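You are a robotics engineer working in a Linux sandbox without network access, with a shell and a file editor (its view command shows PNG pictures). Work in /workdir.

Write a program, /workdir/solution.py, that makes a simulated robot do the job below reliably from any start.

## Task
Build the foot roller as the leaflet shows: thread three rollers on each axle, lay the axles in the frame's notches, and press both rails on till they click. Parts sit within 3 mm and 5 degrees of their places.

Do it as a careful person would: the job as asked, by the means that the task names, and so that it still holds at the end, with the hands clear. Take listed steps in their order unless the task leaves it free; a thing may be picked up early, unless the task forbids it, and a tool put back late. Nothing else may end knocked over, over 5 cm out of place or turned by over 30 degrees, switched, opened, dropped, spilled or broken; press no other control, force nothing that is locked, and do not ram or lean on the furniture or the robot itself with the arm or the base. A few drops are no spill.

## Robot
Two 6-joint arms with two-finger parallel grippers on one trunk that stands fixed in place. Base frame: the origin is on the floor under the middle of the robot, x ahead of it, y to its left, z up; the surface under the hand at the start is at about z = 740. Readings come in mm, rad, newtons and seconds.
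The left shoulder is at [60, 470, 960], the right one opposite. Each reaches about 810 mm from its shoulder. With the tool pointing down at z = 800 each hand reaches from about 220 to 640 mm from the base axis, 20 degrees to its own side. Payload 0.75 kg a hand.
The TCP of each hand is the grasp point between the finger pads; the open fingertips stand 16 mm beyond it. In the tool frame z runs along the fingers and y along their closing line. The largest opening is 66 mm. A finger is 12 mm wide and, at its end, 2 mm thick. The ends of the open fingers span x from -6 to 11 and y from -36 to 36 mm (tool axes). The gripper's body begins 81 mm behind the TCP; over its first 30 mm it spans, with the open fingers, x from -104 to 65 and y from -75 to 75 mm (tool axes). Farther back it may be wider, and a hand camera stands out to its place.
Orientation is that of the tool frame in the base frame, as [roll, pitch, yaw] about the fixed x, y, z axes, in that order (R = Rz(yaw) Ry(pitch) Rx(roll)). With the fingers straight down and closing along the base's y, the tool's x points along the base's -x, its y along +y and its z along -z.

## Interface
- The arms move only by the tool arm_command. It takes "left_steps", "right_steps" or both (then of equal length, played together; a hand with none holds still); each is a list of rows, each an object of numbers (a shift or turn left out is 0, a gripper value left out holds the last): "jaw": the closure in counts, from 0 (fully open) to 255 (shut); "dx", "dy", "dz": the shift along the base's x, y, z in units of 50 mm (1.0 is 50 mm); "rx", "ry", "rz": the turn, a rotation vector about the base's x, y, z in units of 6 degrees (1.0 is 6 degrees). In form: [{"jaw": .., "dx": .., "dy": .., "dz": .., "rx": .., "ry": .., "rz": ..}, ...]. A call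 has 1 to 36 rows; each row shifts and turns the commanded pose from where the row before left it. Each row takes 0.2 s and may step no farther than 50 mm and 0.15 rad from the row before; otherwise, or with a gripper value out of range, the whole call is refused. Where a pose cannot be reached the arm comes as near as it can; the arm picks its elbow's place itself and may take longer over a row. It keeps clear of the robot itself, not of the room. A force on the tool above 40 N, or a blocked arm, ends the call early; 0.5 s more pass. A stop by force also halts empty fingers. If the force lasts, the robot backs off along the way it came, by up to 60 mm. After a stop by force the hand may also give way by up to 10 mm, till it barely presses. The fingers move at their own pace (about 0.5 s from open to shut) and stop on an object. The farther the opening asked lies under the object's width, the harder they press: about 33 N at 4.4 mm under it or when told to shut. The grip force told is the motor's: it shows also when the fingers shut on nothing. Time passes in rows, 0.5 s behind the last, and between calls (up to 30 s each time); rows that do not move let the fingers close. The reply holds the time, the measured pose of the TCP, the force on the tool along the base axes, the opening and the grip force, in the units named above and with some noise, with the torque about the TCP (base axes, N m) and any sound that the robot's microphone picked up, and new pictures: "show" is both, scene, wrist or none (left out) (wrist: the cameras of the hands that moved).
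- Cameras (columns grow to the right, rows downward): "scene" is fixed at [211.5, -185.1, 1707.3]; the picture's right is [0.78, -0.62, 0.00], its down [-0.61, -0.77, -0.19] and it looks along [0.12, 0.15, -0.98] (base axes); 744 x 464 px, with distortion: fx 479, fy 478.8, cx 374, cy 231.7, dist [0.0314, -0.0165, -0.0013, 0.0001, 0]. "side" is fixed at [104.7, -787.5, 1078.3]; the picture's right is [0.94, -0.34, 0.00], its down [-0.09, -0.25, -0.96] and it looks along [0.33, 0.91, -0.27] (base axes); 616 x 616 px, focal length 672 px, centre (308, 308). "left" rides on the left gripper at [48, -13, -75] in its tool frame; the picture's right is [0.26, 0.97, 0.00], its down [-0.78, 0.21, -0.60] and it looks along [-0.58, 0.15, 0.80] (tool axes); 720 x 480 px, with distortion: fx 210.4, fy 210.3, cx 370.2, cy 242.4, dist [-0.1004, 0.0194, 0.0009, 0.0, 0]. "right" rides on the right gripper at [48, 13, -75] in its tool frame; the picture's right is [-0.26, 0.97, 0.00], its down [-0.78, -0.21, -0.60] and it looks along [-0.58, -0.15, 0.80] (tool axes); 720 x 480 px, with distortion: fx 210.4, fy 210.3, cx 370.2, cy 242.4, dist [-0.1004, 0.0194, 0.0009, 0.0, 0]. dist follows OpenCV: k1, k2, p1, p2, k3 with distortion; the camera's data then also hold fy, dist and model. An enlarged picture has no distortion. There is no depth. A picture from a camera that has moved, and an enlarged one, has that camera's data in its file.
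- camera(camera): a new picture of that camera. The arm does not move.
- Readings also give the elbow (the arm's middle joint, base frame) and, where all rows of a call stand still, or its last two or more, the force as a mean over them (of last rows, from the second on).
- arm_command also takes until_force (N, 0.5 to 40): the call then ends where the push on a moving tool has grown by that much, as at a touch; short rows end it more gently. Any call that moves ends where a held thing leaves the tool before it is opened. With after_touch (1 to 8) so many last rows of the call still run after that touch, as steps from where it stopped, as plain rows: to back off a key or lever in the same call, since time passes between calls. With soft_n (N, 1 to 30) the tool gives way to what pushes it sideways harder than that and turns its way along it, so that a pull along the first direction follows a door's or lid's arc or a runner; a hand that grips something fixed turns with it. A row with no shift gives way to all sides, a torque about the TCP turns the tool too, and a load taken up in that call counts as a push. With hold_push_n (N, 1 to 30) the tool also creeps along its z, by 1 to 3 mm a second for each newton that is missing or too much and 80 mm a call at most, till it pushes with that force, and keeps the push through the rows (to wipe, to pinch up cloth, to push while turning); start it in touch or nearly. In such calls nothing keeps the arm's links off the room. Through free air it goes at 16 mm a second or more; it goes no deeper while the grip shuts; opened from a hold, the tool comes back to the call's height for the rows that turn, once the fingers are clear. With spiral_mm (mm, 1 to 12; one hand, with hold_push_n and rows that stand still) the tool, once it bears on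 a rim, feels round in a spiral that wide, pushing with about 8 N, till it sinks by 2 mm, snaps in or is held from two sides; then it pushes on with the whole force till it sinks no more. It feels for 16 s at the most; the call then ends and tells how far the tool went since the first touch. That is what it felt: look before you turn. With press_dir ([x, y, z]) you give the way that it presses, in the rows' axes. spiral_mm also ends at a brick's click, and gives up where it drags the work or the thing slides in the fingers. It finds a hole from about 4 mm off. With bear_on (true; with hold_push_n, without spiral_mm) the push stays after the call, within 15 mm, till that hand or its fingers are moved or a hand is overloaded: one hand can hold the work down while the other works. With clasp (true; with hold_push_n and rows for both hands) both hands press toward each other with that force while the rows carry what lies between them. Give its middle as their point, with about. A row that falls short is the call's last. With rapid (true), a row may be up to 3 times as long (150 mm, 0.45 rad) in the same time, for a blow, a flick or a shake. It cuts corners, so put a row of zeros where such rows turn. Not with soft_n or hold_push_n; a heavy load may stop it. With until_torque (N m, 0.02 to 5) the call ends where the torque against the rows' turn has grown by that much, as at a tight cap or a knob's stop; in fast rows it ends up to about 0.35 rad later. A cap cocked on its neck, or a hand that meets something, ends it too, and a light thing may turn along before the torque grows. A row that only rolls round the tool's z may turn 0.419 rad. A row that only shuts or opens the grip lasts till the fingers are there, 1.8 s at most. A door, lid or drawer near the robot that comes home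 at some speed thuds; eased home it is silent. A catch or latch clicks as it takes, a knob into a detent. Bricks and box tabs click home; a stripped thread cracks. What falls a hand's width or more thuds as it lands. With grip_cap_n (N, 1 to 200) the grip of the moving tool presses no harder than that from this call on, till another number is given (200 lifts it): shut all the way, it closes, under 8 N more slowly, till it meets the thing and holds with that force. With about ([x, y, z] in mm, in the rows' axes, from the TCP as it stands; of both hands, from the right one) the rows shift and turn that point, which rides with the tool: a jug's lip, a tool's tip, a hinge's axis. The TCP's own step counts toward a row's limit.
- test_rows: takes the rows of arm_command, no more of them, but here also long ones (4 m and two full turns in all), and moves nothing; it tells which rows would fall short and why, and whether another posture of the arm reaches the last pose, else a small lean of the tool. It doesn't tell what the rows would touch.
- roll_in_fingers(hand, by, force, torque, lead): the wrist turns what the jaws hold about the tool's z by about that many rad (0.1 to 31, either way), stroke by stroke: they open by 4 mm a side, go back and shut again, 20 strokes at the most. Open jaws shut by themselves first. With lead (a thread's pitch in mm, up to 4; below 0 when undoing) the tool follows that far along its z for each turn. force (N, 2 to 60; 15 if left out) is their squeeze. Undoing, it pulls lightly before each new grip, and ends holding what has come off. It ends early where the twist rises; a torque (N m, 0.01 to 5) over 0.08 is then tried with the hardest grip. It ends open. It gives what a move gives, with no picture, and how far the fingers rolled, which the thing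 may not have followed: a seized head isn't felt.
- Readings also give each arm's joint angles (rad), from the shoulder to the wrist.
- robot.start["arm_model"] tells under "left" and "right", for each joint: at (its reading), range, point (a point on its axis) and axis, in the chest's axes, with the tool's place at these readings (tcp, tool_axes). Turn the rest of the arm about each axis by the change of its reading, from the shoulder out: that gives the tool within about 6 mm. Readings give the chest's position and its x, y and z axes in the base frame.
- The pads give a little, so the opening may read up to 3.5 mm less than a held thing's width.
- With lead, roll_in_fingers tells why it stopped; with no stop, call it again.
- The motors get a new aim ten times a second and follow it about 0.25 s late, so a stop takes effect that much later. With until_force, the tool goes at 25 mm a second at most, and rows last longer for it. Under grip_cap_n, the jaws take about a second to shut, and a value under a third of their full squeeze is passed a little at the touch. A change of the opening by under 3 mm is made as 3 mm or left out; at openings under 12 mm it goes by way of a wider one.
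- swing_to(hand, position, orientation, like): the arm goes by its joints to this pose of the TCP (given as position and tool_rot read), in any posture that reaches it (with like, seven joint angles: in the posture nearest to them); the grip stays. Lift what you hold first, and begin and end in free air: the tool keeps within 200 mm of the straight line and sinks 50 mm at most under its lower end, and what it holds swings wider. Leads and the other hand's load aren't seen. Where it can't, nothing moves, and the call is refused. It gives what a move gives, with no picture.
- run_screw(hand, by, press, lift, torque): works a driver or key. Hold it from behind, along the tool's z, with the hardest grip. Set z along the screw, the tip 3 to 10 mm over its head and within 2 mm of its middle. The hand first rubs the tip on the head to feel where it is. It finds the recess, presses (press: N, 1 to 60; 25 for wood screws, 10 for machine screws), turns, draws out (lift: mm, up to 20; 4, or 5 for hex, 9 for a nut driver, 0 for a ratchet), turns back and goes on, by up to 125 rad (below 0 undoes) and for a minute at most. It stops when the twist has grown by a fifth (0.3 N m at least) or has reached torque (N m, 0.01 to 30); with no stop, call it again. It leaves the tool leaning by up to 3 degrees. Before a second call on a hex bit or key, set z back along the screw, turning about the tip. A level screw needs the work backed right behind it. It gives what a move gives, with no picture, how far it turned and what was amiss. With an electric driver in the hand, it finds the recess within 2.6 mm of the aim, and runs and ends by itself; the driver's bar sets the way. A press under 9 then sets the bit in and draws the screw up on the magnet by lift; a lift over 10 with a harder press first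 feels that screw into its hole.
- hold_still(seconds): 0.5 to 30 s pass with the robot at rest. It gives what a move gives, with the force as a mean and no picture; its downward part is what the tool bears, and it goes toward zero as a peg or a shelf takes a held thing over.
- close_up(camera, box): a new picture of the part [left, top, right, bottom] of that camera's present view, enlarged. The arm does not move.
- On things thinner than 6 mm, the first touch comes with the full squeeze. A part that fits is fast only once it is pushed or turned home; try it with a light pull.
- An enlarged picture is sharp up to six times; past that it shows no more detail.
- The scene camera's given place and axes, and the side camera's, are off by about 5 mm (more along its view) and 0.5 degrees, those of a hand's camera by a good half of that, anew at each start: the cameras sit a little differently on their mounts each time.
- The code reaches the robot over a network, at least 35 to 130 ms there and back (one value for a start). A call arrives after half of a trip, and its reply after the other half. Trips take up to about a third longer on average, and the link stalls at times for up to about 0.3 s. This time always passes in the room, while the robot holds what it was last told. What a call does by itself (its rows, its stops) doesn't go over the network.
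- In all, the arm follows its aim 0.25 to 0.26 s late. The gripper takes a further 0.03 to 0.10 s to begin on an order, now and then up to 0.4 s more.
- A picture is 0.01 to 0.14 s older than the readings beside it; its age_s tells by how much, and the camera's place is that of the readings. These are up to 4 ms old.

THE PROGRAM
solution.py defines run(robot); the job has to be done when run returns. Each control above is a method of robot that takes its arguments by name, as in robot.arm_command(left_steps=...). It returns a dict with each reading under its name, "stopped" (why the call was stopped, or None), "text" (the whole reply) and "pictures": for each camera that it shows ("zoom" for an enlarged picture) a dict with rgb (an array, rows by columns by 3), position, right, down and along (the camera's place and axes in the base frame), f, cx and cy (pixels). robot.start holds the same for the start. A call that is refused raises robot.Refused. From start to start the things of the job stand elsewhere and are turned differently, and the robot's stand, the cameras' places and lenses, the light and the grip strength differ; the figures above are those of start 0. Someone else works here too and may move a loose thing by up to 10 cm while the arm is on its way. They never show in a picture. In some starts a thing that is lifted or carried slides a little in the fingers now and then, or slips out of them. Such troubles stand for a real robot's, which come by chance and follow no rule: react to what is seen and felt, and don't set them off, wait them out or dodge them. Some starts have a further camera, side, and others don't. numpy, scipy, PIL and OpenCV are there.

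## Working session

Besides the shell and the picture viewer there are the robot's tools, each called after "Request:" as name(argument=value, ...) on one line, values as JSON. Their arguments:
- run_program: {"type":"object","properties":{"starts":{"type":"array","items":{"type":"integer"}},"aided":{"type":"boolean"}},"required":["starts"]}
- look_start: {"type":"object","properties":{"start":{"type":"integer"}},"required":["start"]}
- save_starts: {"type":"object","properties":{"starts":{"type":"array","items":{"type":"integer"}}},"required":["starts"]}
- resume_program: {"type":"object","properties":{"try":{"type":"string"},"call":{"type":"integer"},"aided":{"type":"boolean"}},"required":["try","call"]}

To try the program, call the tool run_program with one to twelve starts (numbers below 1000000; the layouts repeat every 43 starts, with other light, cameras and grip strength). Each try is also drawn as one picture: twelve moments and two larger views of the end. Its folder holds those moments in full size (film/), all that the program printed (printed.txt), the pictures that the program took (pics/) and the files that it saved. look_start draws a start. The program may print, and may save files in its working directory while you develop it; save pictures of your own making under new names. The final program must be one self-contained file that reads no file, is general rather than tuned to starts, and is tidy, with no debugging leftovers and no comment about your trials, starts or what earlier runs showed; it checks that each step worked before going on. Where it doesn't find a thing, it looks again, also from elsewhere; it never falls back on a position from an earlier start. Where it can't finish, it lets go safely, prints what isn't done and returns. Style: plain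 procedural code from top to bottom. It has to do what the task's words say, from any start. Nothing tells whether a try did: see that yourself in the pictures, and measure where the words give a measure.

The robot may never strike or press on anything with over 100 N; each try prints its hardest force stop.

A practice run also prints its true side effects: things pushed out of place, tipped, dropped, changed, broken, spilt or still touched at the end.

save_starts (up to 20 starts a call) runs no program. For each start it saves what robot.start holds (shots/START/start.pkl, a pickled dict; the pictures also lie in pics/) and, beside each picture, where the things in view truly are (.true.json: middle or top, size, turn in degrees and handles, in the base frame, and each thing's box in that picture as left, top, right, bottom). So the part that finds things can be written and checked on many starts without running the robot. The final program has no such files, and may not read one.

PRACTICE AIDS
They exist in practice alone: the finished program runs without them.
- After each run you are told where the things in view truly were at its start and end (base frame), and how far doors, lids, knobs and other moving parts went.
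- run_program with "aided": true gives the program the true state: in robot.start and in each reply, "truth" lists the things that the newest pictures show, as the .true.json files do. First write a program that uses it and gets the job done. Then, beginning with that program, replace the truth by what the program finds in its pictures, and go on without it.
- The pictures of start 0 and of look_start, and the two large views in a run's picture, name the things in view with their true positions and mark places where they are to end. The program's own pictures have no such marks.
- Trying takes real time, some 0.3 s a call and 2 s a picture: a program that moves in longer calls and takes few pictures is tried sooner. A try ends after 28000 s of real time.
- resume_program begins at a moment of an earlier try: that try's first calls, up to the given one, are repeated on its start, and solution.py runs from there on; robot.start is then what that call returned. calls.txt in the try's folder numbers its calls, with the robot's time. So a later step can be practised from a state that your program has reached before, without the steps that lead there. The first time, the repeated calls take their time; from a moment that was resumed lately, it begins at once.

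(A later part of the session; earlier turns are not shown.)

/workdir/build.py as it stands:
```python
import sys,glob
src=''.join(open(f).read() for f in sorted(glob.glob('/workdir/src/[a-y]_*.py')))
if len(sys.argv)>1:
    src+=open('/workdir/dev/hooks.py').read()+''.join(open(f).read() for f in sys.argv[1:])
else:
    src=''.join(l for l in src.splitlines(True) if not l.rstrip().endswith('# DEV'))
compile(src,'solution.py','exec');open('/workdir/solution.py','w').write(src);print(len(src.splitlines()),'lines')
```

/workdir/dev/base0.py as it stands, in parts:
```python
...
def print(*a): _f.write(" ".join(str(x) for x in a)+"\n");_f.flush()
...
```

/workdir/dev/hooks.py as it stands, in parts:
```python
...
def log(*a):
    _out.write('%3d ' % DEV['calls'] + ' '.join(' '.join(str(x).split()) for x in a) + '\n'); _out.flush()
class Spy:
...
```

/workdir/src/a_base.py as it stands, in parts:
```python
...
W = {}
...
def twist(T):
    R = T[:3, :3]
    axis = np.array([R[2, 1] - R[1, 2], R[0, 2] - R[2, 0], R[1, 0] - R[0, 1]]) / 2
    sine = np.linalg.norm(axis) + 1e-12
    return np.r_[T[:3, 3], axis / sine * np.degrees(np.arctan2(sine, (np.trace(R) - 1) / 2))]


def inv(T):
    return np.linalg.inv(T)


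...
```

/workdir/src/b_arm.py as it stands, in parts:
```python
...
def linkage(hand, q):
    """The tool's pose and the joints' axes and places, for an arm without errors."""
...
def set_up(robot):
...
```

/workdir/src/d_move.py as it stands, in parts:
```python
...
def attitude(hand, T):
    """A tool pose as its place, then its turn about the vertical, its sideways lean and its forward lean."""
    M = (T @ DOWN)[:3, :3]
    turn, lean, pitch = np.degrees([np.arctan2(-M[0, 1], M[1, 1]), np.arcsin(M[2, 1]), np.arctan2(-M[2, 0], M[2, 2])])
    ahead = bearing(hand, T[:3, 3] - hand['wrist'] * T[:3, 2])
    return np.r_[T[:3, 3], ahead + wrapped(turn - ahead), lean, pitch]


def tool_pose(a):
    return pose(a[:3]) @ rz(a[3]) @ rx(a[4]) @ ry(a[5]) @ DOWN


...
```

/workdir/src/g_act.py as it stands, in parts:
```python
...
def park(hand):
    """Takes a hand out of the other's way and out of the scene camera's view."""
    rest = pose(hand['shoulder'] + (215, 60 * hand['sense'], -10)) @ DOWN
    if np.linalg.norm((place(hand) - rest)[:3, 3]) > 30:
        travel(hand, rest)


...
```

```bash
cd /workdir && cat src/f_plan.py src/g_act.py dev/hooks.py dev/x3.py dev/x4.py
```

```text
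# ---------------------------------------------------------------- planning

def surface_points(shape, spacing=6):
    """Points along the edges of a shape."""
    return np.vstack([np.linspace(a, b, int(np.linalg.norm(b - a) / spacing) + 2) for part in shape for a, b in part['ends']])


PALM_POINTS = surface_points(PALM, 12)
FINGER_POINTS = {side: surface_points(FINGERS[side], 5) for side in BOTH}


def gripper_points(gap):
    return np.vstack([PALM_POINTS] + [FINGER_POINTS[side] + (0, side * gap / 2, 0) for side in BOTH])


def gripper_shapes(T, gap):
    return [(T, PALM)] + [(T @ pose((0, side * gap / 2, 0)), FINGERS[side]) for side in BOTH]


def clearance(points, shapes, enough=10):
    """About how far the points keep from the shapes, up to enough."""
    least = enough
    for T, shape in shapes:
        local = apply(inv(T), points)
        for part in shape:
            near = local[np.linalg.norm(local - part['middle'], axis=1) < part['radius'] + enough]
            if len(near):
                least = min(least, (near @ part['planes'][:, :3].T + part['planes'][:, 3]).max(1).min())
    return least


def rides_on(body, other):
    return body is other or (body['on'] is not None and rides_on(body['on'], other))


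def obstacles(*apart):
    """The things on the table, apart from some."""
    return [(place(body), body['shape']) for body in W['bodies']
            if not body.get('lost') and not any(rides_on(body, other) for other in (*apart, *W['hands']))]


def room_for(points, shapes):
    low = points[points[:, 2] < TABLE + 75]
    return min(points[:, 2].min() - TABLE, clearance(low, shapes))


def strain(hand, T):
    """How awkward a tool pose is for the arm; infinite beyond its reach."""
    q = joints_for(hand, T)
    spare = np.array([hand['limits'][1, 1] - 0.025 - q[1], q[2] - hand['crank'] - 0.18, hand['limits'][2, 1] - 0.3 - q[2],
                      q[4] - 0.25, 2.0 - q[4], 2.9 - abs(q[5]), 2.0 - abs(q[3])])
    if spare.min() < 0:
        return np.inf
    return (0.03 / (spare + 0.04)).sum() + 0.15 * abs(q[5]) + 4 * (1 + T[2, 2])


def level(T):
    """A round thing's pose with its roll about its own axis taken out."""
    return pose(T[:3, 3]) @ rz(heading(T)) @ ry(-np.degrees(np.arcsin(T[2, 0])))


def grips(offsets, depth, height=0.0, pitches=(0, 12, -12, 24, -24, 36, -36)):
    """Tool poses on a thing that lies along its x axis, the fingertips going depth past the given height."""
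    return [(extra, pose((offset, 0, height)) @ ry(pitch) @ rz(flip) @ DOWN @ pose((-4, 0, depth - 15.8)))
            for offset, extra in offsets for pitch in pitches for flip in (0, 180)]


def backed(T, distance):
    return T @ pose((0, 0, -distance))


def stance(hand, spots, grip, gap, leans, shapes):
    """The least awkward tool pose for a grip on a thing at one of the spots, as (cost, pose of the thing).
    A round thing may be held from the side, at one of the leans."""
    options = []
    for spot, lean in itertools.product(spots, leans):
        T = spot @ rx(lean) @ grip
        options.append((strain(hand, T) + 0.1 * strain(hand, raised(T, 55)), len(options), spot @ rx(lean)))
    best = (np.inf, None)
    for cost, _, T in sorted(options):
        if cost < best[0]:
            room = room_for(apply(T @ grip, gripper_points(gap)), shapes)
            cost += np.inf if room < 0.5 else 2 / room
            best = min(best, (cost, T), key=lambda option: option[0])
    return best


def meeting(giver, taker, given, taken, gap, width, leans):
    """Where in the air a thing can change hands, as (cost, its pose for the giver, its pose for the taker)."""
    best = (np.inf, None, None)
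    between_arms = (giver['shoulder'] + taker['shoulder']) / 2 * (1, 1, 0) + (0, 0, TABLE + 125)
    for lean in leans:
        points = apply(rx(-lean) @ taken, gripper_points(gap))
        room = clearance(points, gripper_shapes(rx(lean) @ given, width + 12), 20)
        if room > 6:
            for ahead, turn in itertools.product((270, 330), range(0, 360, 30)):
                T = pose(between_arms + (ahead, 0, 0)) @ rz(turn)
                cost = strain(giver, T @ rx(lean) @ given) + strain(taker, T @ rx(-lean) @ taken) + 10 / room
                best = min(best, (cost, T @ rx(lean), T @ rx(-lean)), key=lambda option: option[0])
    return best


# ---------------------------------------------------------------- basic actions

TRAVEL_HEIGHT = TABLE + 115


def other(hand):
    return W['hands'][hand is W['hands'][0]]


def set_gap(hand, gap):
    """Opens the fingers that wide, or shuts them for a gap of 0."""
    return take_readings(W['robot'].arm_command(**{hand['name'] + '_steps': [{'jaw': jaw_count(gap)}, {}]}))


def travel(hand, goal, speed=200, **options):
    """Goes to a pose above everything on the table, rising first if need be."""
    here = place(hand)
    height = TRAVEL_HEIGHT if np.linalg.norm((goal - here)[:2, 3]) > 30 else 0
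    if here[2, 3] < height - 25:
        move(hand, raised(here, height - here[2, 3]), speed, still=0)
    if goal[2, 3] < height - 25:
        move(hand, raised(goal, height - goal[2, 3]), speed, still=0, **options)
    move(hand, goal, speed, **options)


def park(hand):
    """Takes a hand out of the other's way and out of the scene camera's view."""
    rest = pose(hand['shoulder'] + (215, 60 * hand['sense'], -10)) @ DOWN
    if np.linalg.norm((place(hand) - rest)[:3, 3]) > 30:
        travel(hand, rest)


def watch(hand, point, radius, sides=(0, 30, -30, 60, -60)):
    """Brings a free hand's camera to a point of the room and looks at it closely."""
    busy = other(hand)
    blockers = gripper_shapes(place(busy), busy['gap']) + [(np.eye(4), arm_links(busy))]
    shapes, options = obstacles(), []
    for side, height, distance in itertools.product(sides, (25, 40, 55), (150, 210, 280, 350)):
        sight = rz(bearing(hand, point) + side) @ ry(height)
        T = pose(point) @ sight @ pose((-distance, 0, 0)) @ ry(20) @ TOOL @ pose(-hand['camera']['T'][:3, 3])
        options.append((strain(hand, T) + distance / 120 + height / 40 + sides.index(side) / 4, len(options), T))
    for cost, _, T in sorted(options):
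        points = apply(T, gripper_points(66))
        eye = apply(T, hand['camera']['T'][:3, 3])
        if (cost < np.inf and points[:, 2].min() > TABLE + 65 and clearance(points, blockers, 40) >= 40
                and first_hits(eye, point[None], blockers)[0][0] > 0.97):
            travel(hand, T, gap=66)
            look(hand['camera'], point, radius)
            return


def grasp(hand, thing, grip, width, load):
    """Shuts the fingers on a thing and checks that it is between them."""
    set_gap(hand, 0)
    log('  grasp', thing['name'], 'gap', hand['gap'])  # DEV
    if not width - 6 < hand['gap'] < width + 4:
        raise Trouble(f"the {thing['name']} is not between the fingers")
    miss = twist(inv(place(hand) @ inv(grip)) @ place(thing))
    put(thing, inv(grip) @ pose((miss[0], 0, miss[2])), (1.5, 0.4, 1.5, 0.05, 1.5, 0.7), hand)
    hand.update(held=thing, load=load)


def in_hand(hand, T):
    """The tool pose that gives the held thing this pose."""
    return T @ inv(between(hand, hand['held']))


def pick(hand, thing, grip, lean, gap, width, load):
    """Takes a thing from where it lies; the grip is a tool pose in its axes."""
    def goal():
        return level(place(thing)) @ lean @ grip
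    travel(hand, backed(goal(), 55), gap=gap)
    loosen(thing, (1, 0.3, 0.1, 0, 0, 0.3))
    look(hand['camera'])
    move(hand, backed(goal(), 22), 100)
    settle(hand, backed(goal(), 22), 1.5)
    look(hand['camera'])
    move(hand, goal(), 60)
    settle(hand, goal(), 1.0)
    log('  at grip', twist(inv(goal()) @ place(hand)))  # DEV
    grasp(hand, thing, grip, width, load)


def release(hand, gap, T, spread, on=None):
    """Opens the fingers, notes where the thing should now lie, and draws the hand back."""
    set_gap(hand, gap)
    put(hand['held'], T if on is None else inv(place(on)) @ T, spread, on)
    hand.update(held=None, load=0.0)
    move(hand, backed(place(hand), 50), 100)


def reach_for(hand, goal, within=1.0):
    """From a little way back along the fingers, looks at the target and goes in. goal() gives the pose."""
    look(hand['camera'])
    move(hand, backed(goal(), 25), 100)
    settle(hand, backed(goal(), 25), 1.5)
    look(hand['camera'])
    move(hand, goal(), 60)
    settle(hand, goal(), within)


def hand_over(giver, taker, for_giver, for_taker, grip, gap, width):
    """Passes the held thing on in the air. The two poses of the thing differ only by a roll."""
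    thing, load = giver['held'], giver['load']
    travel(giver, in_hand(giver, for_giver), 120)
    loosen(thing, (2, 0, 2, 0, 2, 0))
    travel(taker, backed(for_taker @ grip, 130), gap=gap)
    move(taker, backed(for_taker @ grip, 70))
    look(taker['camera'])
    look(giver['camera'])
    dev_truth(thing)  # DEV
    roll = inv(for_giver) @ for_taker
    reach_for(taker, lambda: place(thing) @ roll @ grip)
    set_gap(taker, 0)
    log('  taken', thing['name'], 'gap', taker['gap'])  # DEV
    if not width - 6 < taker['gap'] < width + 4:
        raise Trouble(f"the {thing['name']} did not come between the other hand's fingers")
    set_gap(giver, gap)
    miss = twist(inv(place(taker) @ inv(grip)) @ place(thing) @ roll)
    put(thing, inv(grip) @ pose((miss[0], 0, miss[2])), (1.5, 0.4, 1.5, 0.05, 2.5, 0.7), taker)
    taker.update(held=thing, load=load)
    giver.update(held=None, load=0.0)
    move(giver, backed(place(giver), 70), 100, gap=None)
    look(giver['camera'])
    look(taker['camera'])
    dev_truth(thing)  # DEV


# ---- dev hooks
import pickle, time, traceback, copy
np.set_printoptions(precision=1, suppress=True, linewidth=200)
_out = open('out.txt', 'w')
DEV = dict(n=0, calls=0, truth=[], save=True)
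def log(*a):
    _out.write('%3d ' % DEV['calls'] + ' '.join(' '.join(str(x).split()) for x in a) + '\n'); _out.flush()
class Spy:
    def __init__(s, robot):
        s.robot = robot; s.start = robot.start; s.Refused = robot.Refused
    def __getattr__(s, k):
        def f(**a):
            r = getattr(s.robot, k)(**a); DEV['calls'] += 1; DEV['truth'] = r.get('truth') or []
            if r.get('stopped'): log('STOP', r['stopped'])
            for w in ('click', 'thud', 'sound', 'slid', 'left the'):
                for l in r['text'].splitlines():
                    if w in l.lower(): log('TEXT', l[:200])
            return r
        return f
def dev_before(picture, camera):
    DEV['snap'] = pickle.dumps(({k: v for k, v in W.items() if k not in ('robot', 'last')}, camera['name']))  if DEV.get('snaps') else None
def dev_after(picture, camera, bodies, shown, matched):
    DEV['n'] += 1
    log('  look', DEV['n'], camera['name'], 'f%d' % picture['f'], ' '.join('%s:%d/%d' % (b['name'][:2], m, s) for b, s, m in zip(bodies, shown, matched) if s > 0))
    if DEV['save'] and shown.sum():
        o, m, e, z = W['last']; s = 1.5
        im = cv2.resize(cv2.convertScaleAbs(picture['rgb'][..., ::-1], alpha=1.3), None, fx=s, fy=s, interpolation=cv2.INTER_CUBIC)
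        for u, h in zip(o['pixels'], m): cv2.circle(im, tuple(int(v) for v in ((u + .5) * s - .5) * 16), 18, (0, 255, 0) if h else (0, 0, 255), -1, cv2.LINE_AA, 4)
        cv2.imwrite('look%03d.jpg' % DEV['n'], im, [1, 88])
    if DEV['snap']: open('look%03d.pkl' % DEV['n'], 'wb').write(pickle.dumps((DEV['snap'], {k: v for k, v in picture.items() if k != 'features'})))
def dev_done(picture, camera): pass
TRUE_NAME = {'frame': 'roller frame', 'rail': 'keeper rail', 'axle': 'roller axle', 'ribbed': 'ribbed roller', 'knobbly': 'knobbly roller', 'smooth': 'smooth roller'}
def dev_truth(*bodies):
    if not DEV['truth']: W['robot'].camera(camera='scene')
    for b in bodies:
        T = place(b); p = apply(T, (0, 0, {'frame': 26, 'rail': 7}.get(b['name'], 0)))
        c = [t for t in DEV['truth'] if t['name'] == TRUE_NAME[b['name']]]
        if c:
            t = min(c, key=lambda t: np.linalg.norm(t['centre'] - p))
            log('  TRUE', b['name'], t['centre'], t['yaw'], t['tilt'], 'est-true', p - t['centre'], 'hd %.1f pitch %.1f' % (heading(T), np.degrees(np.arcsin(T[2, 0]))))
        else: log('  TRUE', b['name'], 'not in view', p)
def survey_from_truth():
    T = list({(t['name'], tuple(t['centre'])): t for c in ('scene', 'left', 'right') for t in W['robot'].camera(camera=c)['truth']}.values())
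    get = lambda n: [t for t in T if t['name'] == n]
    flat = (1, 1, .3, .1, .1, .5)
    f = get('roller frame')[0]; W['frame'] = add_body('frame', FRAME, pose(f['centre'][:2] + [TABLE], (0, 0, f['yaw'])), flat)
    sm = get('smooth roller')[0]['centre']; o = np.array([sm[0] - 508, sm[1] - 225, 0])
    W['rack'] = add_body('rack', RACK, pose(o + [430, 155, TABLE]), (.3, .3, .2, .05, .05, .1))
    W['stand'] = add_body('stand', STAND, pose(o + [420, -270, TABLE]), flat)
    W['rails'] = [add_body('rail', RAIL, pose(t['centre'][:2] + [TABLE], (0, 0, t['yaw'])), flat) for t in get('keeper rail')]
    W['axles'] = [add_body('axle', AXLE, pose(t['centre']), (1, 1, .5, .01, .2, .3)) for t in get('roller axle')]
    W['rollers'] = [add_body(t['name'].split()[0], ROLLERS[t['name'].split()[0]], inv(place(W['rack'])) @ pose(t['centre']), (1, .2, .2, .01, .2, .2), W['rack']) for t in T if t['name'].endswith(' roller')]
def best_grip(hand, G, src, dst, gap, leans, thing):
    shapes = obstacles(thing); best = (np.inf,)
    for extra, g in G:
        c1, A = stance(hand, src, g, gap, leans, shapes)
        if c1 + extra >= best[0]: continue
        c2, B = stance(hand, dst, g, gap, leans, shapes) if dst else (0, None)
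        if c1 + c2 + extra < best[0]: best = (c1 + c2 + extra, g, A, B)
    return best
def slot(x, y): return place(W['rack']) @ pose((x, y, 28))
def transfer(hand, r, x, y):
    c, g, A, B = best_grip(hand, grips([(0, 0)], 8), [level(place(r))], [slot(x, y)], 52, [0], r)
    log('transfer', r['name'], x, y, 'cost %.1f' % c, attitude(hand, A @ g))
    pick(hand, r, g, np.eye(4), 54, 39, .03)
    move(hand, raised(place(hand), 55), 100); look(hand['camera']); dev_truth(r)
    move(hand, in_hand(hand, raised(slot(x, y), 55))); look(hand['camera']); dev_truth(r); log('gap', hand['gap'])
    move(hand, in_hand(hand, raised(slot(x, y), 12)), 100); settle(hand, in_hand(hand, raised(slot(x, y), 12)), 1.5)
    move(hand, in_hand(hand, raised(slot(x, y), .5)), 60)
    release(hand, 54, slot(x, y), (1.5, .2, .2, .01, .2, .2), W['rack']); look(hand['camera']); dev_truth(r)
def at(x, y): return min(W['rollers'], key=lambda r: np.linalg.norm(between(W['rack'], r)[:2, 3] - (x, y)))
def calibrate():
    for hand in W['hands']:
        p = place(W['rack'] if hand['name'] == 'left' else W['stand'])[:3, 3] * .65 + .35 * place(W['frame'])[:3, 3]
        b = bearing(hand, p)
        for back, z, turn, lean, pitch in ((60, 220, 0, 0, -10), (60, 150, 50, 0, 0), (90, 150, -50, 15, -15), (80, 130, 0, -20, -10)):
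            T = pose(p + (0, 0, z)) @ rz(b) @ pose((-back, 0, 0)) @ ry(pitch) @ rx(lean) @ rz(turn) @ DOWN
            for k in range(20):
                if strain(hand, T) < np.inf: break
                T = pose(apply(rz(b), (-15, 0, 0))) @ T
            move(hand, T); look(hand['camera'])
        log('errors', np.degrees(W['x'][hand['errors']][:6]), 1e3 * W['x'][hand['errors']][6:10], W['x'][hand['errors']][10:], W['x'][hand['camera']['at']])
        park(hand)
def run(robot):
    try: main(Spy(robot))
    except Exception: log(traceback.format_exc()); print(traceback.format_exc())
def main(robot):
    set_up(robot); L, R = W['hands']
    park(L); park(R); survey_from_truth(); calibrate()
    look(W['scene'], place(W['rack'])[:3, 3], 150); look(W['scene'], place(W['frame'])[:3, 3], 150)
    transfer(L, at(-78, 70), -50, 70); transfer(L, at(78, 70), -100, 70)
    transfer(L, at(-78, -70), 78, 70); transfer(L, at(-78, 0), -78, -70)
    transfer(L, at(0, 70), -78, 0); transfer(L, at(0, -70), 0, 70); transfer(L, at(-100, 70), 0, -70)
    park(L)
def ranked(hand, G, spots, gap, leans, thing):
    shapes = obstacles(thing); out = []
    for extra, g in G:
        c, A = stance(hand, spots, g, gap, leans, shapes)
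        if c < np.inf: out.append((c + extra, g, A))
    return sorted(out, key=lambda o: o[0])
def plan_over(giver, taker, A, B, gap, width, leans):
    best = (np.inf,)
    for a, b in sorted(itertools.product(A[:10], B[:10]), key=lambda p: p[0][0] + p[1][0]):
        if a[0] + b[0] + 3 > best[0]: break
        c, T1, T2 = meeting(giver, taker, a[1], b[1], gap, width, leans)
        if a[0] + b[0] + c < best[0]: best = (a[0] + b[0] + c, a, b, T1, T2)
    return best
def thread(L, R, axle, y):
    rollers = sorted([r for r in W['rollers'] if r['on'] is W['rack'] and abs(between(W['rack'], r)[1, 3] - y) < 10], key=lambda r: between(W['rack'], r)[0, 3])
    x0 = between(W['rack'], rollers[0])[0, 3] - 23 - 8 - 80; x1 = 25
    A = ranked(R, grips([(20, 0), (-20, 0)], 7), [level(place(axle))], 24, [0, 15, -15], axle)
    G = grips([(-62, 0)], 7, pitches=(0, -12, -24)); sh = obstacles(axle, *rollers)
    B = [(c + stance(L, [slot(x0, y)], g, 8, [0], sh)[0], g, T) for c, g, T in ranked(L, G, [slot(x1, y)], 8, [0], rollers[0]) or [(stance(L, [slot(x1, y)], g, 8, [0], sh)[0], g, slot(x1, y)) for e, g in G]]
    B = sorted([b for b in B if b[0] < np.inf], key=lambda b: b[0])
    A = [(c, g, T) for c, g, T in A if g[0, 3] > 0] + [(c, rz(180) @ g, T) for c, g, T in A if g[0, 3] < 0][:0]
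    t = time.time(); c, a, b, T1, T2 = plan_over(R, L, A, B, 30, 8, (25, -25, 40, -40))
    log('plan %.1f %.1fs' % (c, time.time() - t), attitude(R, a[2] @ a[1]), attitude(R, T1 @ a[1]), attitude(L, T2 @ b[1]), attitude(L, b[2] @ b[1]))
    pick(R, axle, a[1], inv(level(place(axle))) @ a[2], 26, 8, .06)
    move(R, raised(place(R), 40), 100); look(R['camera']); dev_truth(axle)
    hand_over(R, L, T1, T2, b[1], 30, 8)
    park(R)
    travel(L, in_hand(L, raised(slot(x0, y), 40)), 150); look(L['camera']); dev_truth(axle)
    move(L, in_hand(L, slot(x0, y)), 80); settle(L, in_hand(L, slot(x0, y)), 1.5)
    loosen(axle, (1, 0, 1, 0, 1, 0)); look(L['camera']); dev_truth(axle)
    watch(R, place(axle)[:3, 3] + (45, 0, 0), 80); dev_truth(axle)
    look(W['scene'], place(axle)[:3, 3] + (60, 0, 0), 90); dev_truth(axle)
    settle(L, in_hand(L, slot(x0, y)), .8); dev_truth(axle)
    for x in np.linspace(x0, x1, 9)[1:]:
        move(L, in_hand(L, slot(x, y)), 50); log('x %.0f' % x, twist(inv(slot(x, y)) @ place(axle)), L['force']); DEV['truth'] = []; dev_truth(axle)
    for r, x in zip(rollers, (-1, 45, 91)): put(r, pose((x, y, 28)), (1.5, .2, .2, .01, .2, .2), W['rack'])
    dev_truth(*rollers)
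    x = between(W['rack'], axle)[0, 3]
    release(L, 24, slot(x, y), (2, .3, .3, .01, .2, .2), W['rack']); look(L['camera']); dev_truth(axle, *rollers)
    watch(R, slot(-40, y)[:3, 3], 70); dev_truth(axle)
    g = pose((-80 - 8.5, 0, 0)) @ DOWN @ pose((-4, 0, 6 - 15.8))
    x = between(W['rack'], axle)[0, 3]
    move(L, raised(slot(x - 6, y) @ g, 25), gap=0); move(L, slot(x - 6, y) @ g, 60); settle(L, slot(x - 6, y) @ g)
    for x in (40, 43, 45):
        move(L, slot(x, y) @ g, 40); log('push', x, twist(inv(slot(x, y) @ g) @ place(L)), 'hand says', (inv(place(W['rack'])) @ place(L) @ inv(g))[0, 3]); DEV['truth'] = []; dev_truth(axle)
    put(axle, pose((45, y, 28)), (2, .3, .3, .01, .2, .2), W['rack'])
    move(L, slot(38, y) @ g, 60); move(L, raised(place(L), 50), gap=54); look(L['camera']); dev_truth(axle, *rollers)
    look(W['scene'], slot(45, y)[:3, 3], 100); dev_truth(axle)
    for r, x in zip(rollers, (-46, 0, 46)): put(r, pose((x, 0, 0)), (1, .2, .2, .01, .2, .2), axle)
    park(R)
    return rollers
def main(robot):
    set_up(robot); L, R = W['hands']
    park(L); park(R); survey_from_truth(); calibrate()
    look(W['scene'], place(W['rack'])[:3, 3], 150); look(W['scene'], place(W['frame'])[:3, 3], 150)
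    axle = W['axles'][0]; rollers = thread(L, R, axle, 0)
    g = grips([(-46, 0)], 8)[0][1]
    pick(L, axle, g, np.eye(4), 54, 39, .16)
    for dz in (10, 30):
        move(L, raised(place(L), dz), 40); look(L['camera']); dev_truth(axle, *rollers)
    take_readings(robot.hold_still(seconds=10)); look(L['camera']); dev_truth(axle, *rollers)
    move(L, raised(place(L), 40), 150); move(L, raised(place(L), -40), 150); look(L['camera']); dev_truth(axle, *rollers)
```

View /workdir/start0/pics/000_scene.png

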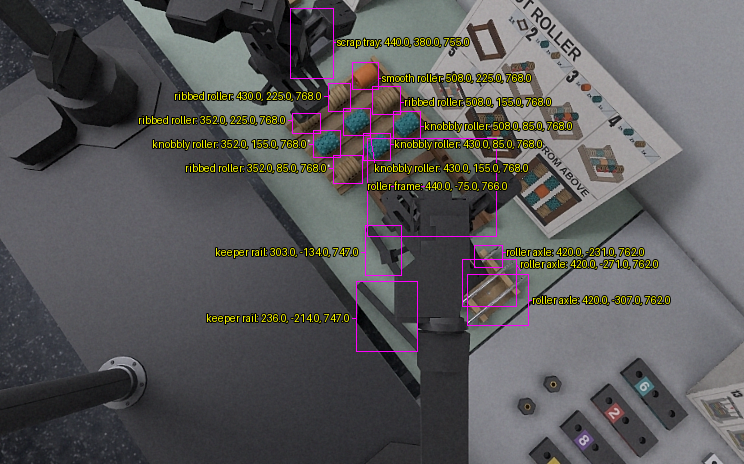

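View /workdir/start0/pics/000_side.png

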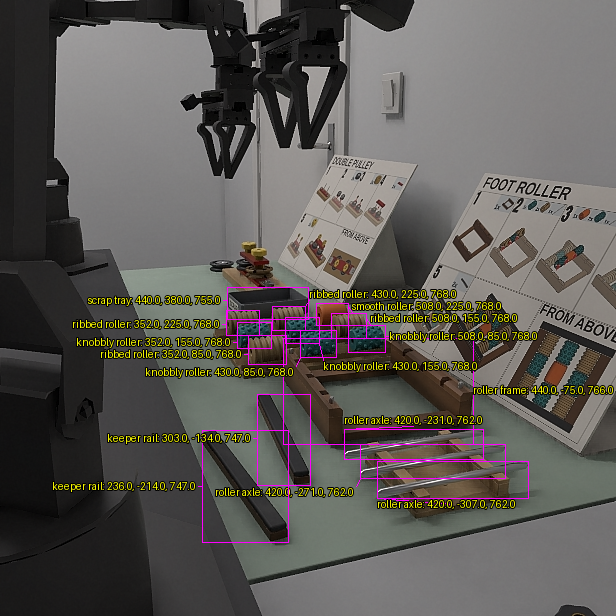

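```bash
cd /workdir && ls runs runs/015_start1 && tail -60 runs/015_start1/out.txt | cut -c1-220; cat dev/lib.py tab.py mont.py
```

```text
runs:
004_start2
005_start2
006_start1
006_start3
006_start7
007_start1
008_start0
009_start1
010_start1
011_start1
012_start1
013_start1
013_start4
014_start1
015_start1

runs/015_start1:
calls.txt
film
film.png
look001.jpg
look002.jpg
look003.jpg
look004.jpg
look005.jpg
look006.jpg
look007.jpg
look008.jpg
look009.jpg
look010.jpg
look011.jpg
look012.jpg
look013.jpg
look014.jpg
look015.jpg
look016.jpg
look017.jpg
look018.jpg
look019.jpg
look020.jpg
look021.jpg
look022.jpg
look023.jpg
look024.jpg
look025.jpg
look026.jpg
look027.jpg
look028.jpg
look029.jpg
look030.jpg
look031.jpg
look032.jpg
look033.jpg
out.txt
pics
printed.txt
solution.py
 81 x -109 [-83.9 60. 30.2 9.3 25.1 21.5] [-4.3 7. 2.8]
 82 TRUE axle [101.0, 278.0, 837.0] -13.0 90 est-true [136.3 -63. -38.9] hd 24.8 pitch -22.5
 83 x -82 [-110.5 59.6 30.3 9.2 25.1 21.5] [-3.2 6.7 1.7]
 84 TRUE axle [101.0, 278.0, 837.0] -13.0 90 est-true [136.5 -63.3 -38.8] hd 24.8 pitch -22.5
 85 x -55 [-136.3 54.6 29.1 8.6 25.3 19.3] [-3.5 6.9 1.8]
 86 TRUE axle [101.0, 278.0, 837.0] -13.0 90 est-true [137.4 -68.4 -40. ] hd 22.5 pitch -23.2
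 87 x -29 [-87.6 97.1 67. 36.6 44.7 6.5] [-8. 9.7 0.3]
 88 TRUE axle [101.0, 278.0, 837.0] -13.0 90 est-true [212.8 -25.9 -2.1] hd 24.3 pitch -38.3
 89 x -2 [-104.6 98.4 106.8 43.9 51.7 7.9] [-12.4 16.7 0.6]
 90 TRUE axle [101.0, 278.0, 837.0] -13.0 90 est-true [222.6 -24.5 37.8] hd 33.3 pitch -41.1
 91 x 25 [-130.2 97.4 107.2 43.7 51.7 8.4] [-4.9 9.9 -2.3]
 92 TRUE axle [101.0, 278.0, 837.0] -13.0 90 est-true [223.8 -25.6 38.1] hd 33.7 pitch -40.8
 92 TRUE knobbly [430.0, 155.0, 768.0] -90.0 90 est-true [-1. 0.1 -0. ] hd 0.0 pitch 0.0
 92 TRUE knobbly [430.0, 155.0, 768.0] -90.0 90 est-true [45. 0.1 -0. ] hd 0.0 pitch 0.0
 92 TRUE ribbed [508.0, 155.0, 768.0] -90.0 90 est-true [13. 0.1 0. ] hd 0.0 pitch 0.0
 94 STOP stopped in row 5 (left hand): the force on the tool passed its limit at 40 N (the readings are from after the stop) (hand on the other arm); the commanded pose is now the measured one
 95 look 24 left f210 fi:0/38 fi:15/35 fi:0/20 ra:32/33 ra:3/4 ax:0/35 ri:5/5 ri:8/8
 95 TRUE axle [101.0, 278.0, 837.0] -13.0 90 est-true [ 223.8 -123. -69. ] hd 0.0 pitch 0.0
 95 TRUE knobbly [430.0, 155.0, 768.0] -90.0 90 est-true [-1. 0.1 -0. ] hd 0.0 pitch 0.0
 95 TRUE knobbly [430.0, 155.0, 768.0] -90.0 90 est-true [45. 0.1 -0. ] hd 0.0 pitch 0.0
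 95 TRUE ribbed [508.0, 155.0, 768.0] -90.0 90 est-true [13. 0.1 0. ] hd 0.0 pitch 0.0
 97 look 25 right f1119 fi:59/62 ra:61/96 ax:1/122 ri:31/41 kn:37/44 ri:16/41 kn:2/26 sm:26/26 kn:48/48 ri:2/4 ri:15/15
 97 TRUE axle [101.0, 278.0, 837.0] -13.0 90 est-true [ 223.8 -123. -69. ] hd 0.0 pitch 0.0
101 push 40 [-0.3 0.7 -1.6 0. -0.2 -0.3] hand says 40.32305266396757
102 TRUE axle [101.0, 278.0, 837.0] -13.0 90 est-true [ 223.8 -123. -69. ] hd 0.0 pitch 0.0
103 push 43 [-0.2 0. 0.7 0.3 -0. 0.2] hand says 43.21358066620785
104 TRUE axle [101.0, 278.0, 837.0] -13.0 90 est-true [ 223.8 -123. -69. ] hd 0.0 pitch 0.0
105 push 45 [ 0.5 0.7 -0.2 0.1 0.2 -0.1] hand says 44.42435711726837
106 TRUE axle [101.0, 278.0, 837.0] -13.0 90 est-true [ 223.8 -123. -69. ] hd 0.0 pitch 0.0
109 look 26 left f210 fi:34/36 fi:38/38 fr:25/26 ra:74/74 ax:2/5 ri:14/14 kn:19/26 ri:2/2 kn:7/12 sm:17/17 kn:12/12 ri:3/5 kn:5/5 ri:8/13
109 TRUE axle [101.0, 278.0, 837.0] -13.0 90 est-true [ 374.1 -122.9 -69. ] hd 0.0 pitch 0.0
109 TRUE knobbly [424.0, 155.0, 768.0] -90.0 90 est-true [5.8 0.1 0. ] hd 0.0 pitch 0.0
109 TRUE knobbly [470.0, 155.0, 768.0] -90.0 90 est-true [ 4.8 0.1 -0. ] hd 0.0 pitch 0.0
109 TRUE ribbed [516.0, 155.0, 768.0] -90.0 90 est-true [ 4.5 0.1 -0. ] hd 0.0 pitch 0.0
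110 look 27 scene f2296 ra:106/108 ax:0/10 kn:10/14 kn:11/18 sm:24/26 kn:57/63 ri:0/4 kn:56/63
110 TRUE axle [101.0, 278.0, 837.0] -13.0 90 est-true [ 374.1 -122.9 -69. ] hd 0.0 pitch 0.0
114 look 28 left f210 fi:31/36 fi:34/38 fr:44/45 ra:29/30 ax:0/4 ri:11/12 kn:28/28 ri:11/11 kn:26/26 sm:14/14 kn:33/33 ri:9/9 ri:1/2
119 look 29 left f210 fi:33/36 fi:38/38 fr:28/29 ra:26/26 ax:0/7 ri:8/11 kn:36/36 ri:8/9 kn:24/25 sm:13/13 kn:18/18 ri:10/10 ri:2/2
122 at grip [-0. 0.4 -0.1 -0.1 -0.2 0.2]
123 grasp axle gap 38.9
125 look 30 left f210 fi:26/28 fi:28/31 fr:26/27 ra:31/31 ax:0/8 ri:1/2 kn:41/44 ri:5/5 kn:5/26 sm:9/9 kn:29/29 ri:0/11
125 TRUE axle [101.0, 278.0, 837.0] -13.0 90 est-true [ 369.4 -122.6 -60.5] hd -0.1 pitch -0.3
125 TRUE knobbly [424.0, 156.0, 777.0] -90.0 90 est-true [-0.5 -0.5 -0.3] hd -0.1 pitch -0.3
125 TRUE knobbly [470.0, 155.0, 768.0] -90.0 90 est-true [-0.5 0.4 8.5] hd -0.1 pitch -0.3
125 TRUE ribbed [516.0, 155.0, 768.0] -90.0 90 est-true [0.1 0.3 8.3] hd -0.1 pitch -0.3
127 look 31 left f210 fi:25/28 fi:27/31 fr:35/36 ra:19/21 ax:0/8 ri:9/14 kn:42/44 ri:10/10 kn:2/26 sm:8/9 kn:31/31 ri:2/16 ri:1/2
127 TRUE axle [101.0, 278.0, 837.0] -13.0 90 est-true [ 368.8 -122. -29.7] hd -0.1 pitch -0.6
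127 TRUE knobbly [423.0, 156.0, 807.0] -90.0 90 est-true [-0.1 0.1 0.8] hd -0.2 pitch -0.6
127 TRUE knobbly [470.0, 155.0, 768.0] -90.0 90 est-true [-1.1 1. 39.3] hd -0.1 pitch -0.6
127 TRUE ribbed [516.0, 155.0, 768.0] -90.0 90 est-true [-0.5 0.9 38.8] hd -0.1 pitch -0.6
129 look 32 left f210 fi:26/28 fi:28/31 fr:35/36 ra:21/22 ax:0/8 ri:8/14 kn:44/46 ri:10/10 kn:1/26 sm:10/10 kn:34/34 ri:0/16 ri:2/3
129 TRUE axle [101.0, 278.0, 837.0] -13.0 90 est-true [ 370. -123.2 -26. ] hd -0.2 pitch -0.3
129 TRUE knobbly [424.0, 155.0, 811.0] -90.0 90 est-true [ 0.1 -0. 0.2] hd -0.2 pitch -0.3
129 TRUE knobbly [470.0, 155.0, 768.0] -90.0 90 est-true [ 0.1 -0.2 42.9] hd -0.2 pitch -0.3
129 TRUE ribbed [516.0, 155.0, 768.0] -90.0 90 est-true [ 0.7 -0.4 42.7] hd -0.2 pitch -0.3
132 look 33 left f210 fi:27/28 fi:29/31 fr:36/38 ra:21/21 ax:0/9 ri:8/14 kn:44/45 ri:11/11 kn:1/26 sm:10/10 kn:31/31 ri:0/16 ri:2/3
132 TRUE axle [101.0, 278.0, 837.0] -13.0 90 est-true [ 369. -123.6 -26.7] hd -0.7 pitch -0.3
132 TRUE knobbly [423.0, 155.0, 810.0] -91.0 90 est-true [0.1 0. 0.6] hd -0.7 pitch -0.3
132 TRUE knobbly [470.0, 155.0, 768.0] -90.0 90 est-true [-0.9 -0.6 42.3] hd -0.7 pitch -0.3
132 TRUE ribbed [516.0, 155.0, 768.0] -90.0 90 est-true [-0.3 -1.2 42.1] hd -0.7 pitch -0.3
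import sys,glob,pickle,json,time,types
for f in sorted(glob.glob('/workdir/src/[a-y]_*.py')): exec(compile(open(f).read(),f,'exec'))
np.set_printoptions(precision=2,suppress=True,linewidth=170)
def load(f):
    c=json.load(open(f[:-4]+'.json'));c={k:np.array(v) if isinstance(v,list) else v for k,v in c.items()}
    c['rgb']=cv2.imread(f)[...,::-1].copy();return c
def fake(s):
    return types.SimpleNamespace(start=pickle.load(open(f'/workdir/shots/{s}/start.pkl','rb')))
def truth(s):
    return list({(t['name'],tuple(t['centre'])):t for f in glob.glob(f'/workdir/shots/{s}/pics/*.true.json') for t in json.load(open(f))['things']}.values())
def views(run):
    L=pickle.load(open(run+'/log.pkl','rb'));files={}
    for f in sorted(glob.glob(run+'/pics/*.png')):
        if '/000_' not in f:files.setdefault(f.split('_')[-1][:-4],[]).append(f)
    for n,tag,r,pics,cmd in L:
        for k in pics: yield n,tag,k,r,files[k].pop(0)
def overlay(c,s=2):
    o,m,e,z=W['last'];im=cv2.resize(cv2.convertScaleAbs(c['rgb'][...,::-1],alpha=1.3),None,fx=s,fy=s,interpolation=cv2.INTER_CUBIC)
    for u,h in zip(o['pixels'],m):cv2.circle(im,tuple(int(v) for v in ((u+.5)*s-.5)*16),20,(0,255,0) if h else (0,0,255),-1,cv2.LINE_AA,4)
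    return im
import json,glob,pickle,sys
import numpy as np
for s in range(46):
    th={}
    for f in glob.glob(f'shots/{s}/pics/*.true.json'):
        for t in json.load(open(f))['things']:
            th[(t['name'],tuple(t['centre']))]=t
    if not th: continue
    st=pickle.load(open(f'shots/{s}/start.pkl','rb'))
    sm=[t['centre'] for t in th.values() if t['name']=='smooth roller']
    sm=sm[0] if sm else None
    rs=sorted([(t['centre'][1],t['centre'][0],t['name'][0]) for t in th.values() if t['name'].endswith('roller')])
    fr=[(t['centre'][:2],t['yaw']) for t in th.values() if t['name']=='roller frame']
    ra=[(t['centre'][:2],t['yaw']) for t in th.values() if t['name']=='keeper rail']
    ax=[t['centre'][:2] for t in th.values() if t['name']=='roller axle']
    lf=[t['centre'][:2] for t in th.values() if t['name']=='leaflet']
    oth=set(t['name'] for t in th.values())-{'keeper rail','roller frame','roller axle','leaflet','smooth roller','knobbly roller','ribbed roller','scrap tray'}
    f=lambda x:str(x).replace('.0','').replace(' ','')
    print(s,f(sm),''.join(r[2] for r in rs),'F',f(fr),'R',f(ra),'A',f(sorted(ax)[-1]),'L',f(lf),oth or '', 'side' in st['pictures'], f(np.round(st['pictures']['scene']['position']).tolist()), round(st['pictures']['scene']['f']))
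import sys
from PIL import Image, ImageDraw
def mont(files,cols,out='/tmp/m.png',scale=1.0):
    ims=[Image.open(f).convert('RGB') for f in files]
    if scale!=1: ims=[im.resize((int(im.width*scale),int(im.height*scale)),Image.LANCZOS) for im in ims]
    W=max(i.width for i in ims);H=max(i.height for i in ims)
    rows=(len(ims)+cols-1)//cols
    m=Image.new('RGB',(W*cols,H*rows))
    for i,im in enumerate(ims):
        ImageDraw.Draw(im).text((3,3),files[i].split('/')[-1],fill=(255,255,0))
        m.paste(im,((i%cols)*W,(i//cols)*H))
    m.save(out)
if __name__=='__main__':
    mont(sys.argv[4:],int(sys.argv[2]),sys.argv[1],float(sys.argv[3]))
```

```bash
cd /workdir && sed -n 1,200p runs/015_start1/out.txt | awk '$1>=28 && $1<=82' | cut -c1-200 | grep -v 'look [0-9]' ; sed -n 55,80p runs/015_start1/calls.txt | cut -c1-200; cat runs/015_start1/printed.txt | head
```

```text
 36 at grip [ 0.6 -0.5 0.6 0.1 -0.2 -0. ]
 37 grasp axle gap 6.7
 39 TRUE axle [420.0, -232.0, 800.0] -90.0 90 est-true [-0.2 0.3 -0.8] hd 0.1 pitch -0.3
 45 TRUE axle [329.0, 2.0, 871.0] -60.0 90 est-true [ 0.9 1. -1.4] hd 29.6 pitch 0.2
 51 taken axle gap 6.7
 55 TRUE axle [330.0, 1.0, 870.0] -60.0 90 est-true [-0.2 0.7 -1. ] hd 29.8 pitch -0.1
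 59 TRUE axle [242.0, 158.0, 847.0] -90.0 91 est-true [-0.4 -0.1 -0.4] hd -0.2 pitch 0.8
 67 TRUE axle [241.0, 159.0, 846.0] -90.0 90 est-true [ 0.3 -0.5 -0.9] hd -0.1 pitch 0.7
 69 TRUE axle [241.0, 159.0, 845.0] -90.0 90 est-true [-0.5 0.3 -0.3] hd -0.1 pitch 0.7
 70 TRUE axle [241.0, 159.0, 845.0] -90.0 90 est-true [-0.5 0.4 -0.3] hd -0.1 pitch 0.6
 75 STOP stopped in row 6 (left hand): the held thing left the tool; the commanded pose is now the measured one
 75 TEXT stopped in row 6 (left hand): the held thing left the tool; the commanded pose is now the measured one
 76 TRUE axle [101.0, 278.0, 837.0] -13.0 90 est-true [136.2 -51.2 -40.5] hd 28.3 pitch -22.9
 77 x -162 [-31. 73.4 27.4 10.1 26.3 24.7] [ 4.2 -7.6 -1.6]
 78 TRUE axle [101.0, 278.0, 837.0] -13.0 90 est-true [135.6 -49.6 -41.7] hd 28.5 pitch -23.0
 79 x -136 [-57.2 60.2 30.2 9.3 25.1 21.5] [-4.4 7.8 2.5]
 80 TRUE axle [101.0, 278.0, 837.0] -13.0 90 est-true [136.2 -62.8 -38.9] hd 24.8 pitch -22.5
 81 x -109 [-83.9 60. 30.2 9.3 25.1 21.5] [-4.3 7. 2.8]
 82 TRUE axle [101.0, 278.0, 837.0] -13.0 90 est-true [136.3 -63. -38.9] hd 24.8 pitch -22.5
55 84.3 s camera
56 88.5 s arm_command
57 91.3 s arm_command
58 92.2 s arm_command
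59 92.3 s camera
60 93.2 s arm_command
61 94.0 s arm_command
62 94.9 s arm_command
63 95.7 s arm_command
64 96.5 s arm_command
65 97.3 s arm_command
66 98.1 s arm_command
67 98.2 s camera
68 103.0 s arm_command
69 103.1 s close_up
70 103.5 s close_up
71 104.8 s arm_command
72 106.0 s arm_command
73 107.4 s arm_command
74 109.3 s arm_command
75 111.7 s arm_command
76 114.7 s arm_command
77 115.5 s arm_command
78 115.7 s camera
79 117.1 s arm_command
80 117.2 s camera
```

```bash
cd /workdir && python3 tab.py | cut -c1-175
```

```text
0 [508,225,768] rkkkkrrrs F [([440,-75],-93)] R [([236,-214],-84),([303,-134],85)] A [420,-231] L []  True [212,-185,1707] 479
1 [508,225,768] rkkkkrrrs F [([465,-80],-90)] R [([286,-113],-99),([349,-174],85)] A [420,-231] L [[689,-50]]  True [407,-95,1727] 451
2 [558,275,768] rkkkkrrrs F [([509,-47],-99)] R [([288,53],-87),([377,-54],-86)] A [470,-181] L [] {'star knob'} True [661,95,1683] 593
3 [458,175,768] rkkkkrrrs F [([399,-149],-90)] R [([251,-390],128),([231,-173],-108)] A [370,-281] L [[625,-129]]  True [-48,-156,1696] 617
4 [558,325,768] rkkkkrrrs F [([501,26],-92)] R [([302,136],-97),([367,14],-78)] A [470,-131] L []  True [213,-122,1692] 490
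5 [558,325,768] rkkkkrrrs F [([503,19],-89)] R [([335,-26],95),([384,47],87)] A [470,-131] L []  True [255,-42,1715] 617
6 [558,275,768] rkkkkrrrs F [([522,-44],-91)] R [([292,15],94),([380,-81],-78)] A [470,-181] L []  True [228,-173,1691] 487
7 [558,275,768] rkkkkrrrs F [([500,-43],-90)] R [([316,302],77),([363,-100],85)] A [470,-181] L []  True [637,-160,1708] 510
8 [558,275,768] rkkkkrrrs F [([516,-48],-92)] R [([326,11],-87),([386,-41],-90)] A [470,-181] L []  True [89,-266,2008] 617
9 [608,375,768] rkkkkrrrs F [([561,61],-88)] R [([354,49],-100),([408,0],88)] A [520,-81] L [] {'star knob'} True [518,-8,1722] 506
10 [558,175,768] rkkkkrrrs F [([521,-116],-90)] R [([366,-129],115),([333,-288],37)] A [470,-281] L []  True [632,-102,1697] 566
11 [508,225,768] rkkkkrrrs F [([465,-80],-90)] R [([263,-219],-113),([375,43],180)] A [420,-231] L []  True [528,228,1661] 520
12 [608,375,768] rkkkkrrrs F [([553,53],-98)] R [([376,-4],108),([359,313],-96)] A [520,-81] L []  True [140,-89,2034] 617
13 [558,275,768] rkkkkrrrs F [([497,-47],-88)] R [([309,-48],-76),([373,-28],-90)] A [470,-181] L []  True [258,-197,1692] 479
14 [608,225,768] rkkkkrrrs F [([556,-72],-91)] R [([351,198],-105),([406,-99],-93)] A [520,-231] L []  True [643,-34,1730] 566
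15 [608,225,768] rkkkkrrrs F [([560,-85],-102)] R [([329,-141],99),([403,-120],-95)] A [520,-231] L [] {'cover plate'} True [144,340,1876] 617
16 [508,225,768] rkkkkrrrs F [([455,-96],-100)] R [([277,-144],86),([324,-78],-89)] A [420,-231] L []  True [75,-101,1682] 582
17 [508,225,768] rkkkkrrrs F [([461,-96],-91)] R [([258,136],107),([276,-79],-74)] A [420,-231] L []  True [161,-264,1679] 497
18 [558,275,768] rkkkkrrrs F [([494,-40],-87)] R [([306,110],107),([372,-30],-88)] A [470,-181] L [] {'star knob'} True [221,-165,1692] 489
19 [458,175,768] rkkkkrrrs F [([414,-123],-87)] R [([212,-184],92),([268,-119],-87)] A [370,-281] L [[622,-65]]  True [148,-78,1724] 576
20 [558,275,768] rkkkkrrrs F [([499,-16],-93)] R [([329,-179],90),([383,-37],-91)] A [470,-181] L [] {'star knob'} True [646,-151,1669] 486
21 [558,275,768] rkkkkrrrs F [([517,-25],-91)] R [([289,190],91),([340,-133],100)] A [470,-181] L []  True [103,-99,1673] 572
22 [558,325,768] rkkkkrrrs F [([518,9],-89)] R [([306,175],-72),([341,-25],-49)] A [470,-131] L [] {'star knob'} True [244,-116,1703] 482
23 [508,225,768] rkkkkrrrs F [([461,-101],2)] R [([237,-37],92),([327,-69],-92)] A [420,-231] L []  True [47,-375,1994] 617
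24 [558,275,768] rkkkkrrrs F [([499,-26],-86)] R [([306,16],80),([362,-21],-93)] A [470,-181] L []  True [234,-157,1701] 577
25 [558,225,768] rkkkkrrrs F [([511,-85],-94)] R [([605,-352],-109),([330,-152],76)] A [470,-231] L [] {'cover plate'} True [606,88,2008] 617
26 [508,225,768] rkkkkrrrs F [([465,-80],-90)] R [([255,4],80),([318,-149],-91)] A [420,-231] L [[675,-66]]  True [649,12,1672] 553
27 [558,275,768] rkkkkrrrs F [([522,-38],-91)] R [([286,240],104),([348,-50],60)] A [470,-181] L []  True [241,-127,1721] 617
28 [608,225,768] rkkkkrrrs F [([566,-68],-93)] R [([352,87],-105),([360,-230],101)] A [520,-231] L []  True [265,-274,1670] 472
29 [558,275,768] rkkkkrrrs F [([491,-36],-100)] R [([312,112],110),([387,-291],-9)] A [470,-181] L []  True [236,-54,1723] 617
30 [558,275,768] rkkkkrrrs F [([531,-33],-93)] R [([306,46],83),([348,-171],53)] A [470,-181] L [] {'star knob'} True [563,52,1714] 476
31 [558,275,768] rkkkkrrrs F [([518,-42],-87)] R [([315,-89],-80),([305,172],97)] A [470,-181] L []  True [112,-94,1676] 588
32 [608,325,768] rkkkkrrrs F [([534,19],-177)] R [([373,-116],-86),([327,-25],91)] A [520,-131] L []  True [224,277,1672] 561
33 [508,225,768] rkkkkrrrs F [([454,-69],-91)] R [([252,-138],-84),([321,-107],-89)] A [420,-231] L []  True [204,-102,1717] 536
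34 [558,275,768] rkkkkrrrs F [([475,-38],-101)] R [([331,-66],-91),([270,69],83)] A [470,-181] L []  True [144,-154,1672] 498
35 [558,275,768] rkkkkrrrs F [([509,-36],-90)] R [([315,32],-100),([527,-293],-160)] A [470,-181] L []  True [437,-138,1792] 512
36 [608,375,768] rkkkkrrrs F [([561,75],-89)] R [([358,84],-106),([421,85],-91)] A [520,-81] L []  True [307,-110,1689] 571
37 [608,175,768] rkkkkrrrs F [([565,-96],0)] R [([360,103],106),([402,-125],-101)] A [520,-281] L [] {'pulley wheel'} True [86,292,1868] 521
38 [558,275,768] rkkkkrrrs F [([516,-47],-91)] R [([352,313],90),([350,-33],-92)] A [470,-181] L [] {'star knob'} True [519,-69,1756] 463
39 [558,225,768] rkkkkrrrs F [([525,-91],-90)] R [([302,-16],-82),([376,-75],-73)] A [470,-231] L [] {'star knob'} True [565,-214,1693] 470
40 [508,225,768] rkkkkrrrs F [([463,-83],-95)] R [([249,-196],-90),([301,-106],-95)] A [420,-231] L [[670,-42]]  True [451,133,1711] 456
41 [558,275,768] rkkkkrrrs F [([504,-44],-177)] R [([326,81],-90),([375,-54],-90)] A [470,-181] L [] {'star knob'} True [238,-223,1682] 571
42 [558,275,768] rkkkkrrrs F [([482,-34],176)] R [([348,-119],-88),([269,111],-94)] A [470,-181] L [] {'star knob'} True [606,49,1704] 565
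43 [508,225,768] rkkkkrrrs F [([440,-75],-93)] R [([236,-214],-84),([303,-134],85)] A [420,-231] L []  True [-48,-101,2012] 617
44 [508,225,768] rkkkkrrrs F [([465,-80],-90)] R [([286,-113],-99),([349,-174],85)] A [420,-231] L [] {'star knob'} True [458,11,1723] 512
45 [558,275,768] rkkkkrrrs F [([509,-47],-99)] R [([288,53],-87),([377,-54],-86)] A [470,-181] L []  True [338,-141,1715] 490
```

```bash
cd /workdir && cat > dev/x5.py <<'EOF'
def run(robot):
    try: main(Spy(robot))
    except Exception: log(traceback.format_exc()); print(traceback.format_exc())
def rows_to(T0, Ts):
    rows = []
    for T in Ts:
        step = np.r_[(T - T0)[:3, 3] / 50, twist(T @ inv(T0))[3:] / 6]
        rows.append(dict(zip(('dx', 'dy', 'dz', 'rx', 'ry', 'rz'), step.tolist()))); T0 = T
    return rows
def main(robot):
    set_up(robot); L, R = W['hands']
    park(L); park(R)
    T0 = linkage(L, L['aim'])[0]
    log(attitude(L, T0))
    for y in (35, 155, 300):
        for turn, pitch, z in ((0, 0, 775), (0, -20, 775), (0, 20, 775), (-90, 0, 775), (0, 0, 860)):
            Ts = [tool_pose(np.array([300, y, 900, turn, 0, pitch]))] + [tool_pose(np.array([x, y, z, turn, 0, pitch])) for x in range(300, 90, -10)]
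            r = robot.test_rows(left_steps=rows_to(T0, Ts))
            log(y, turn, pitch, z, r['text'][:330])
    log(list(r))
EOF
python3 build.py dev/x5.py
```

```text
887 lines
```

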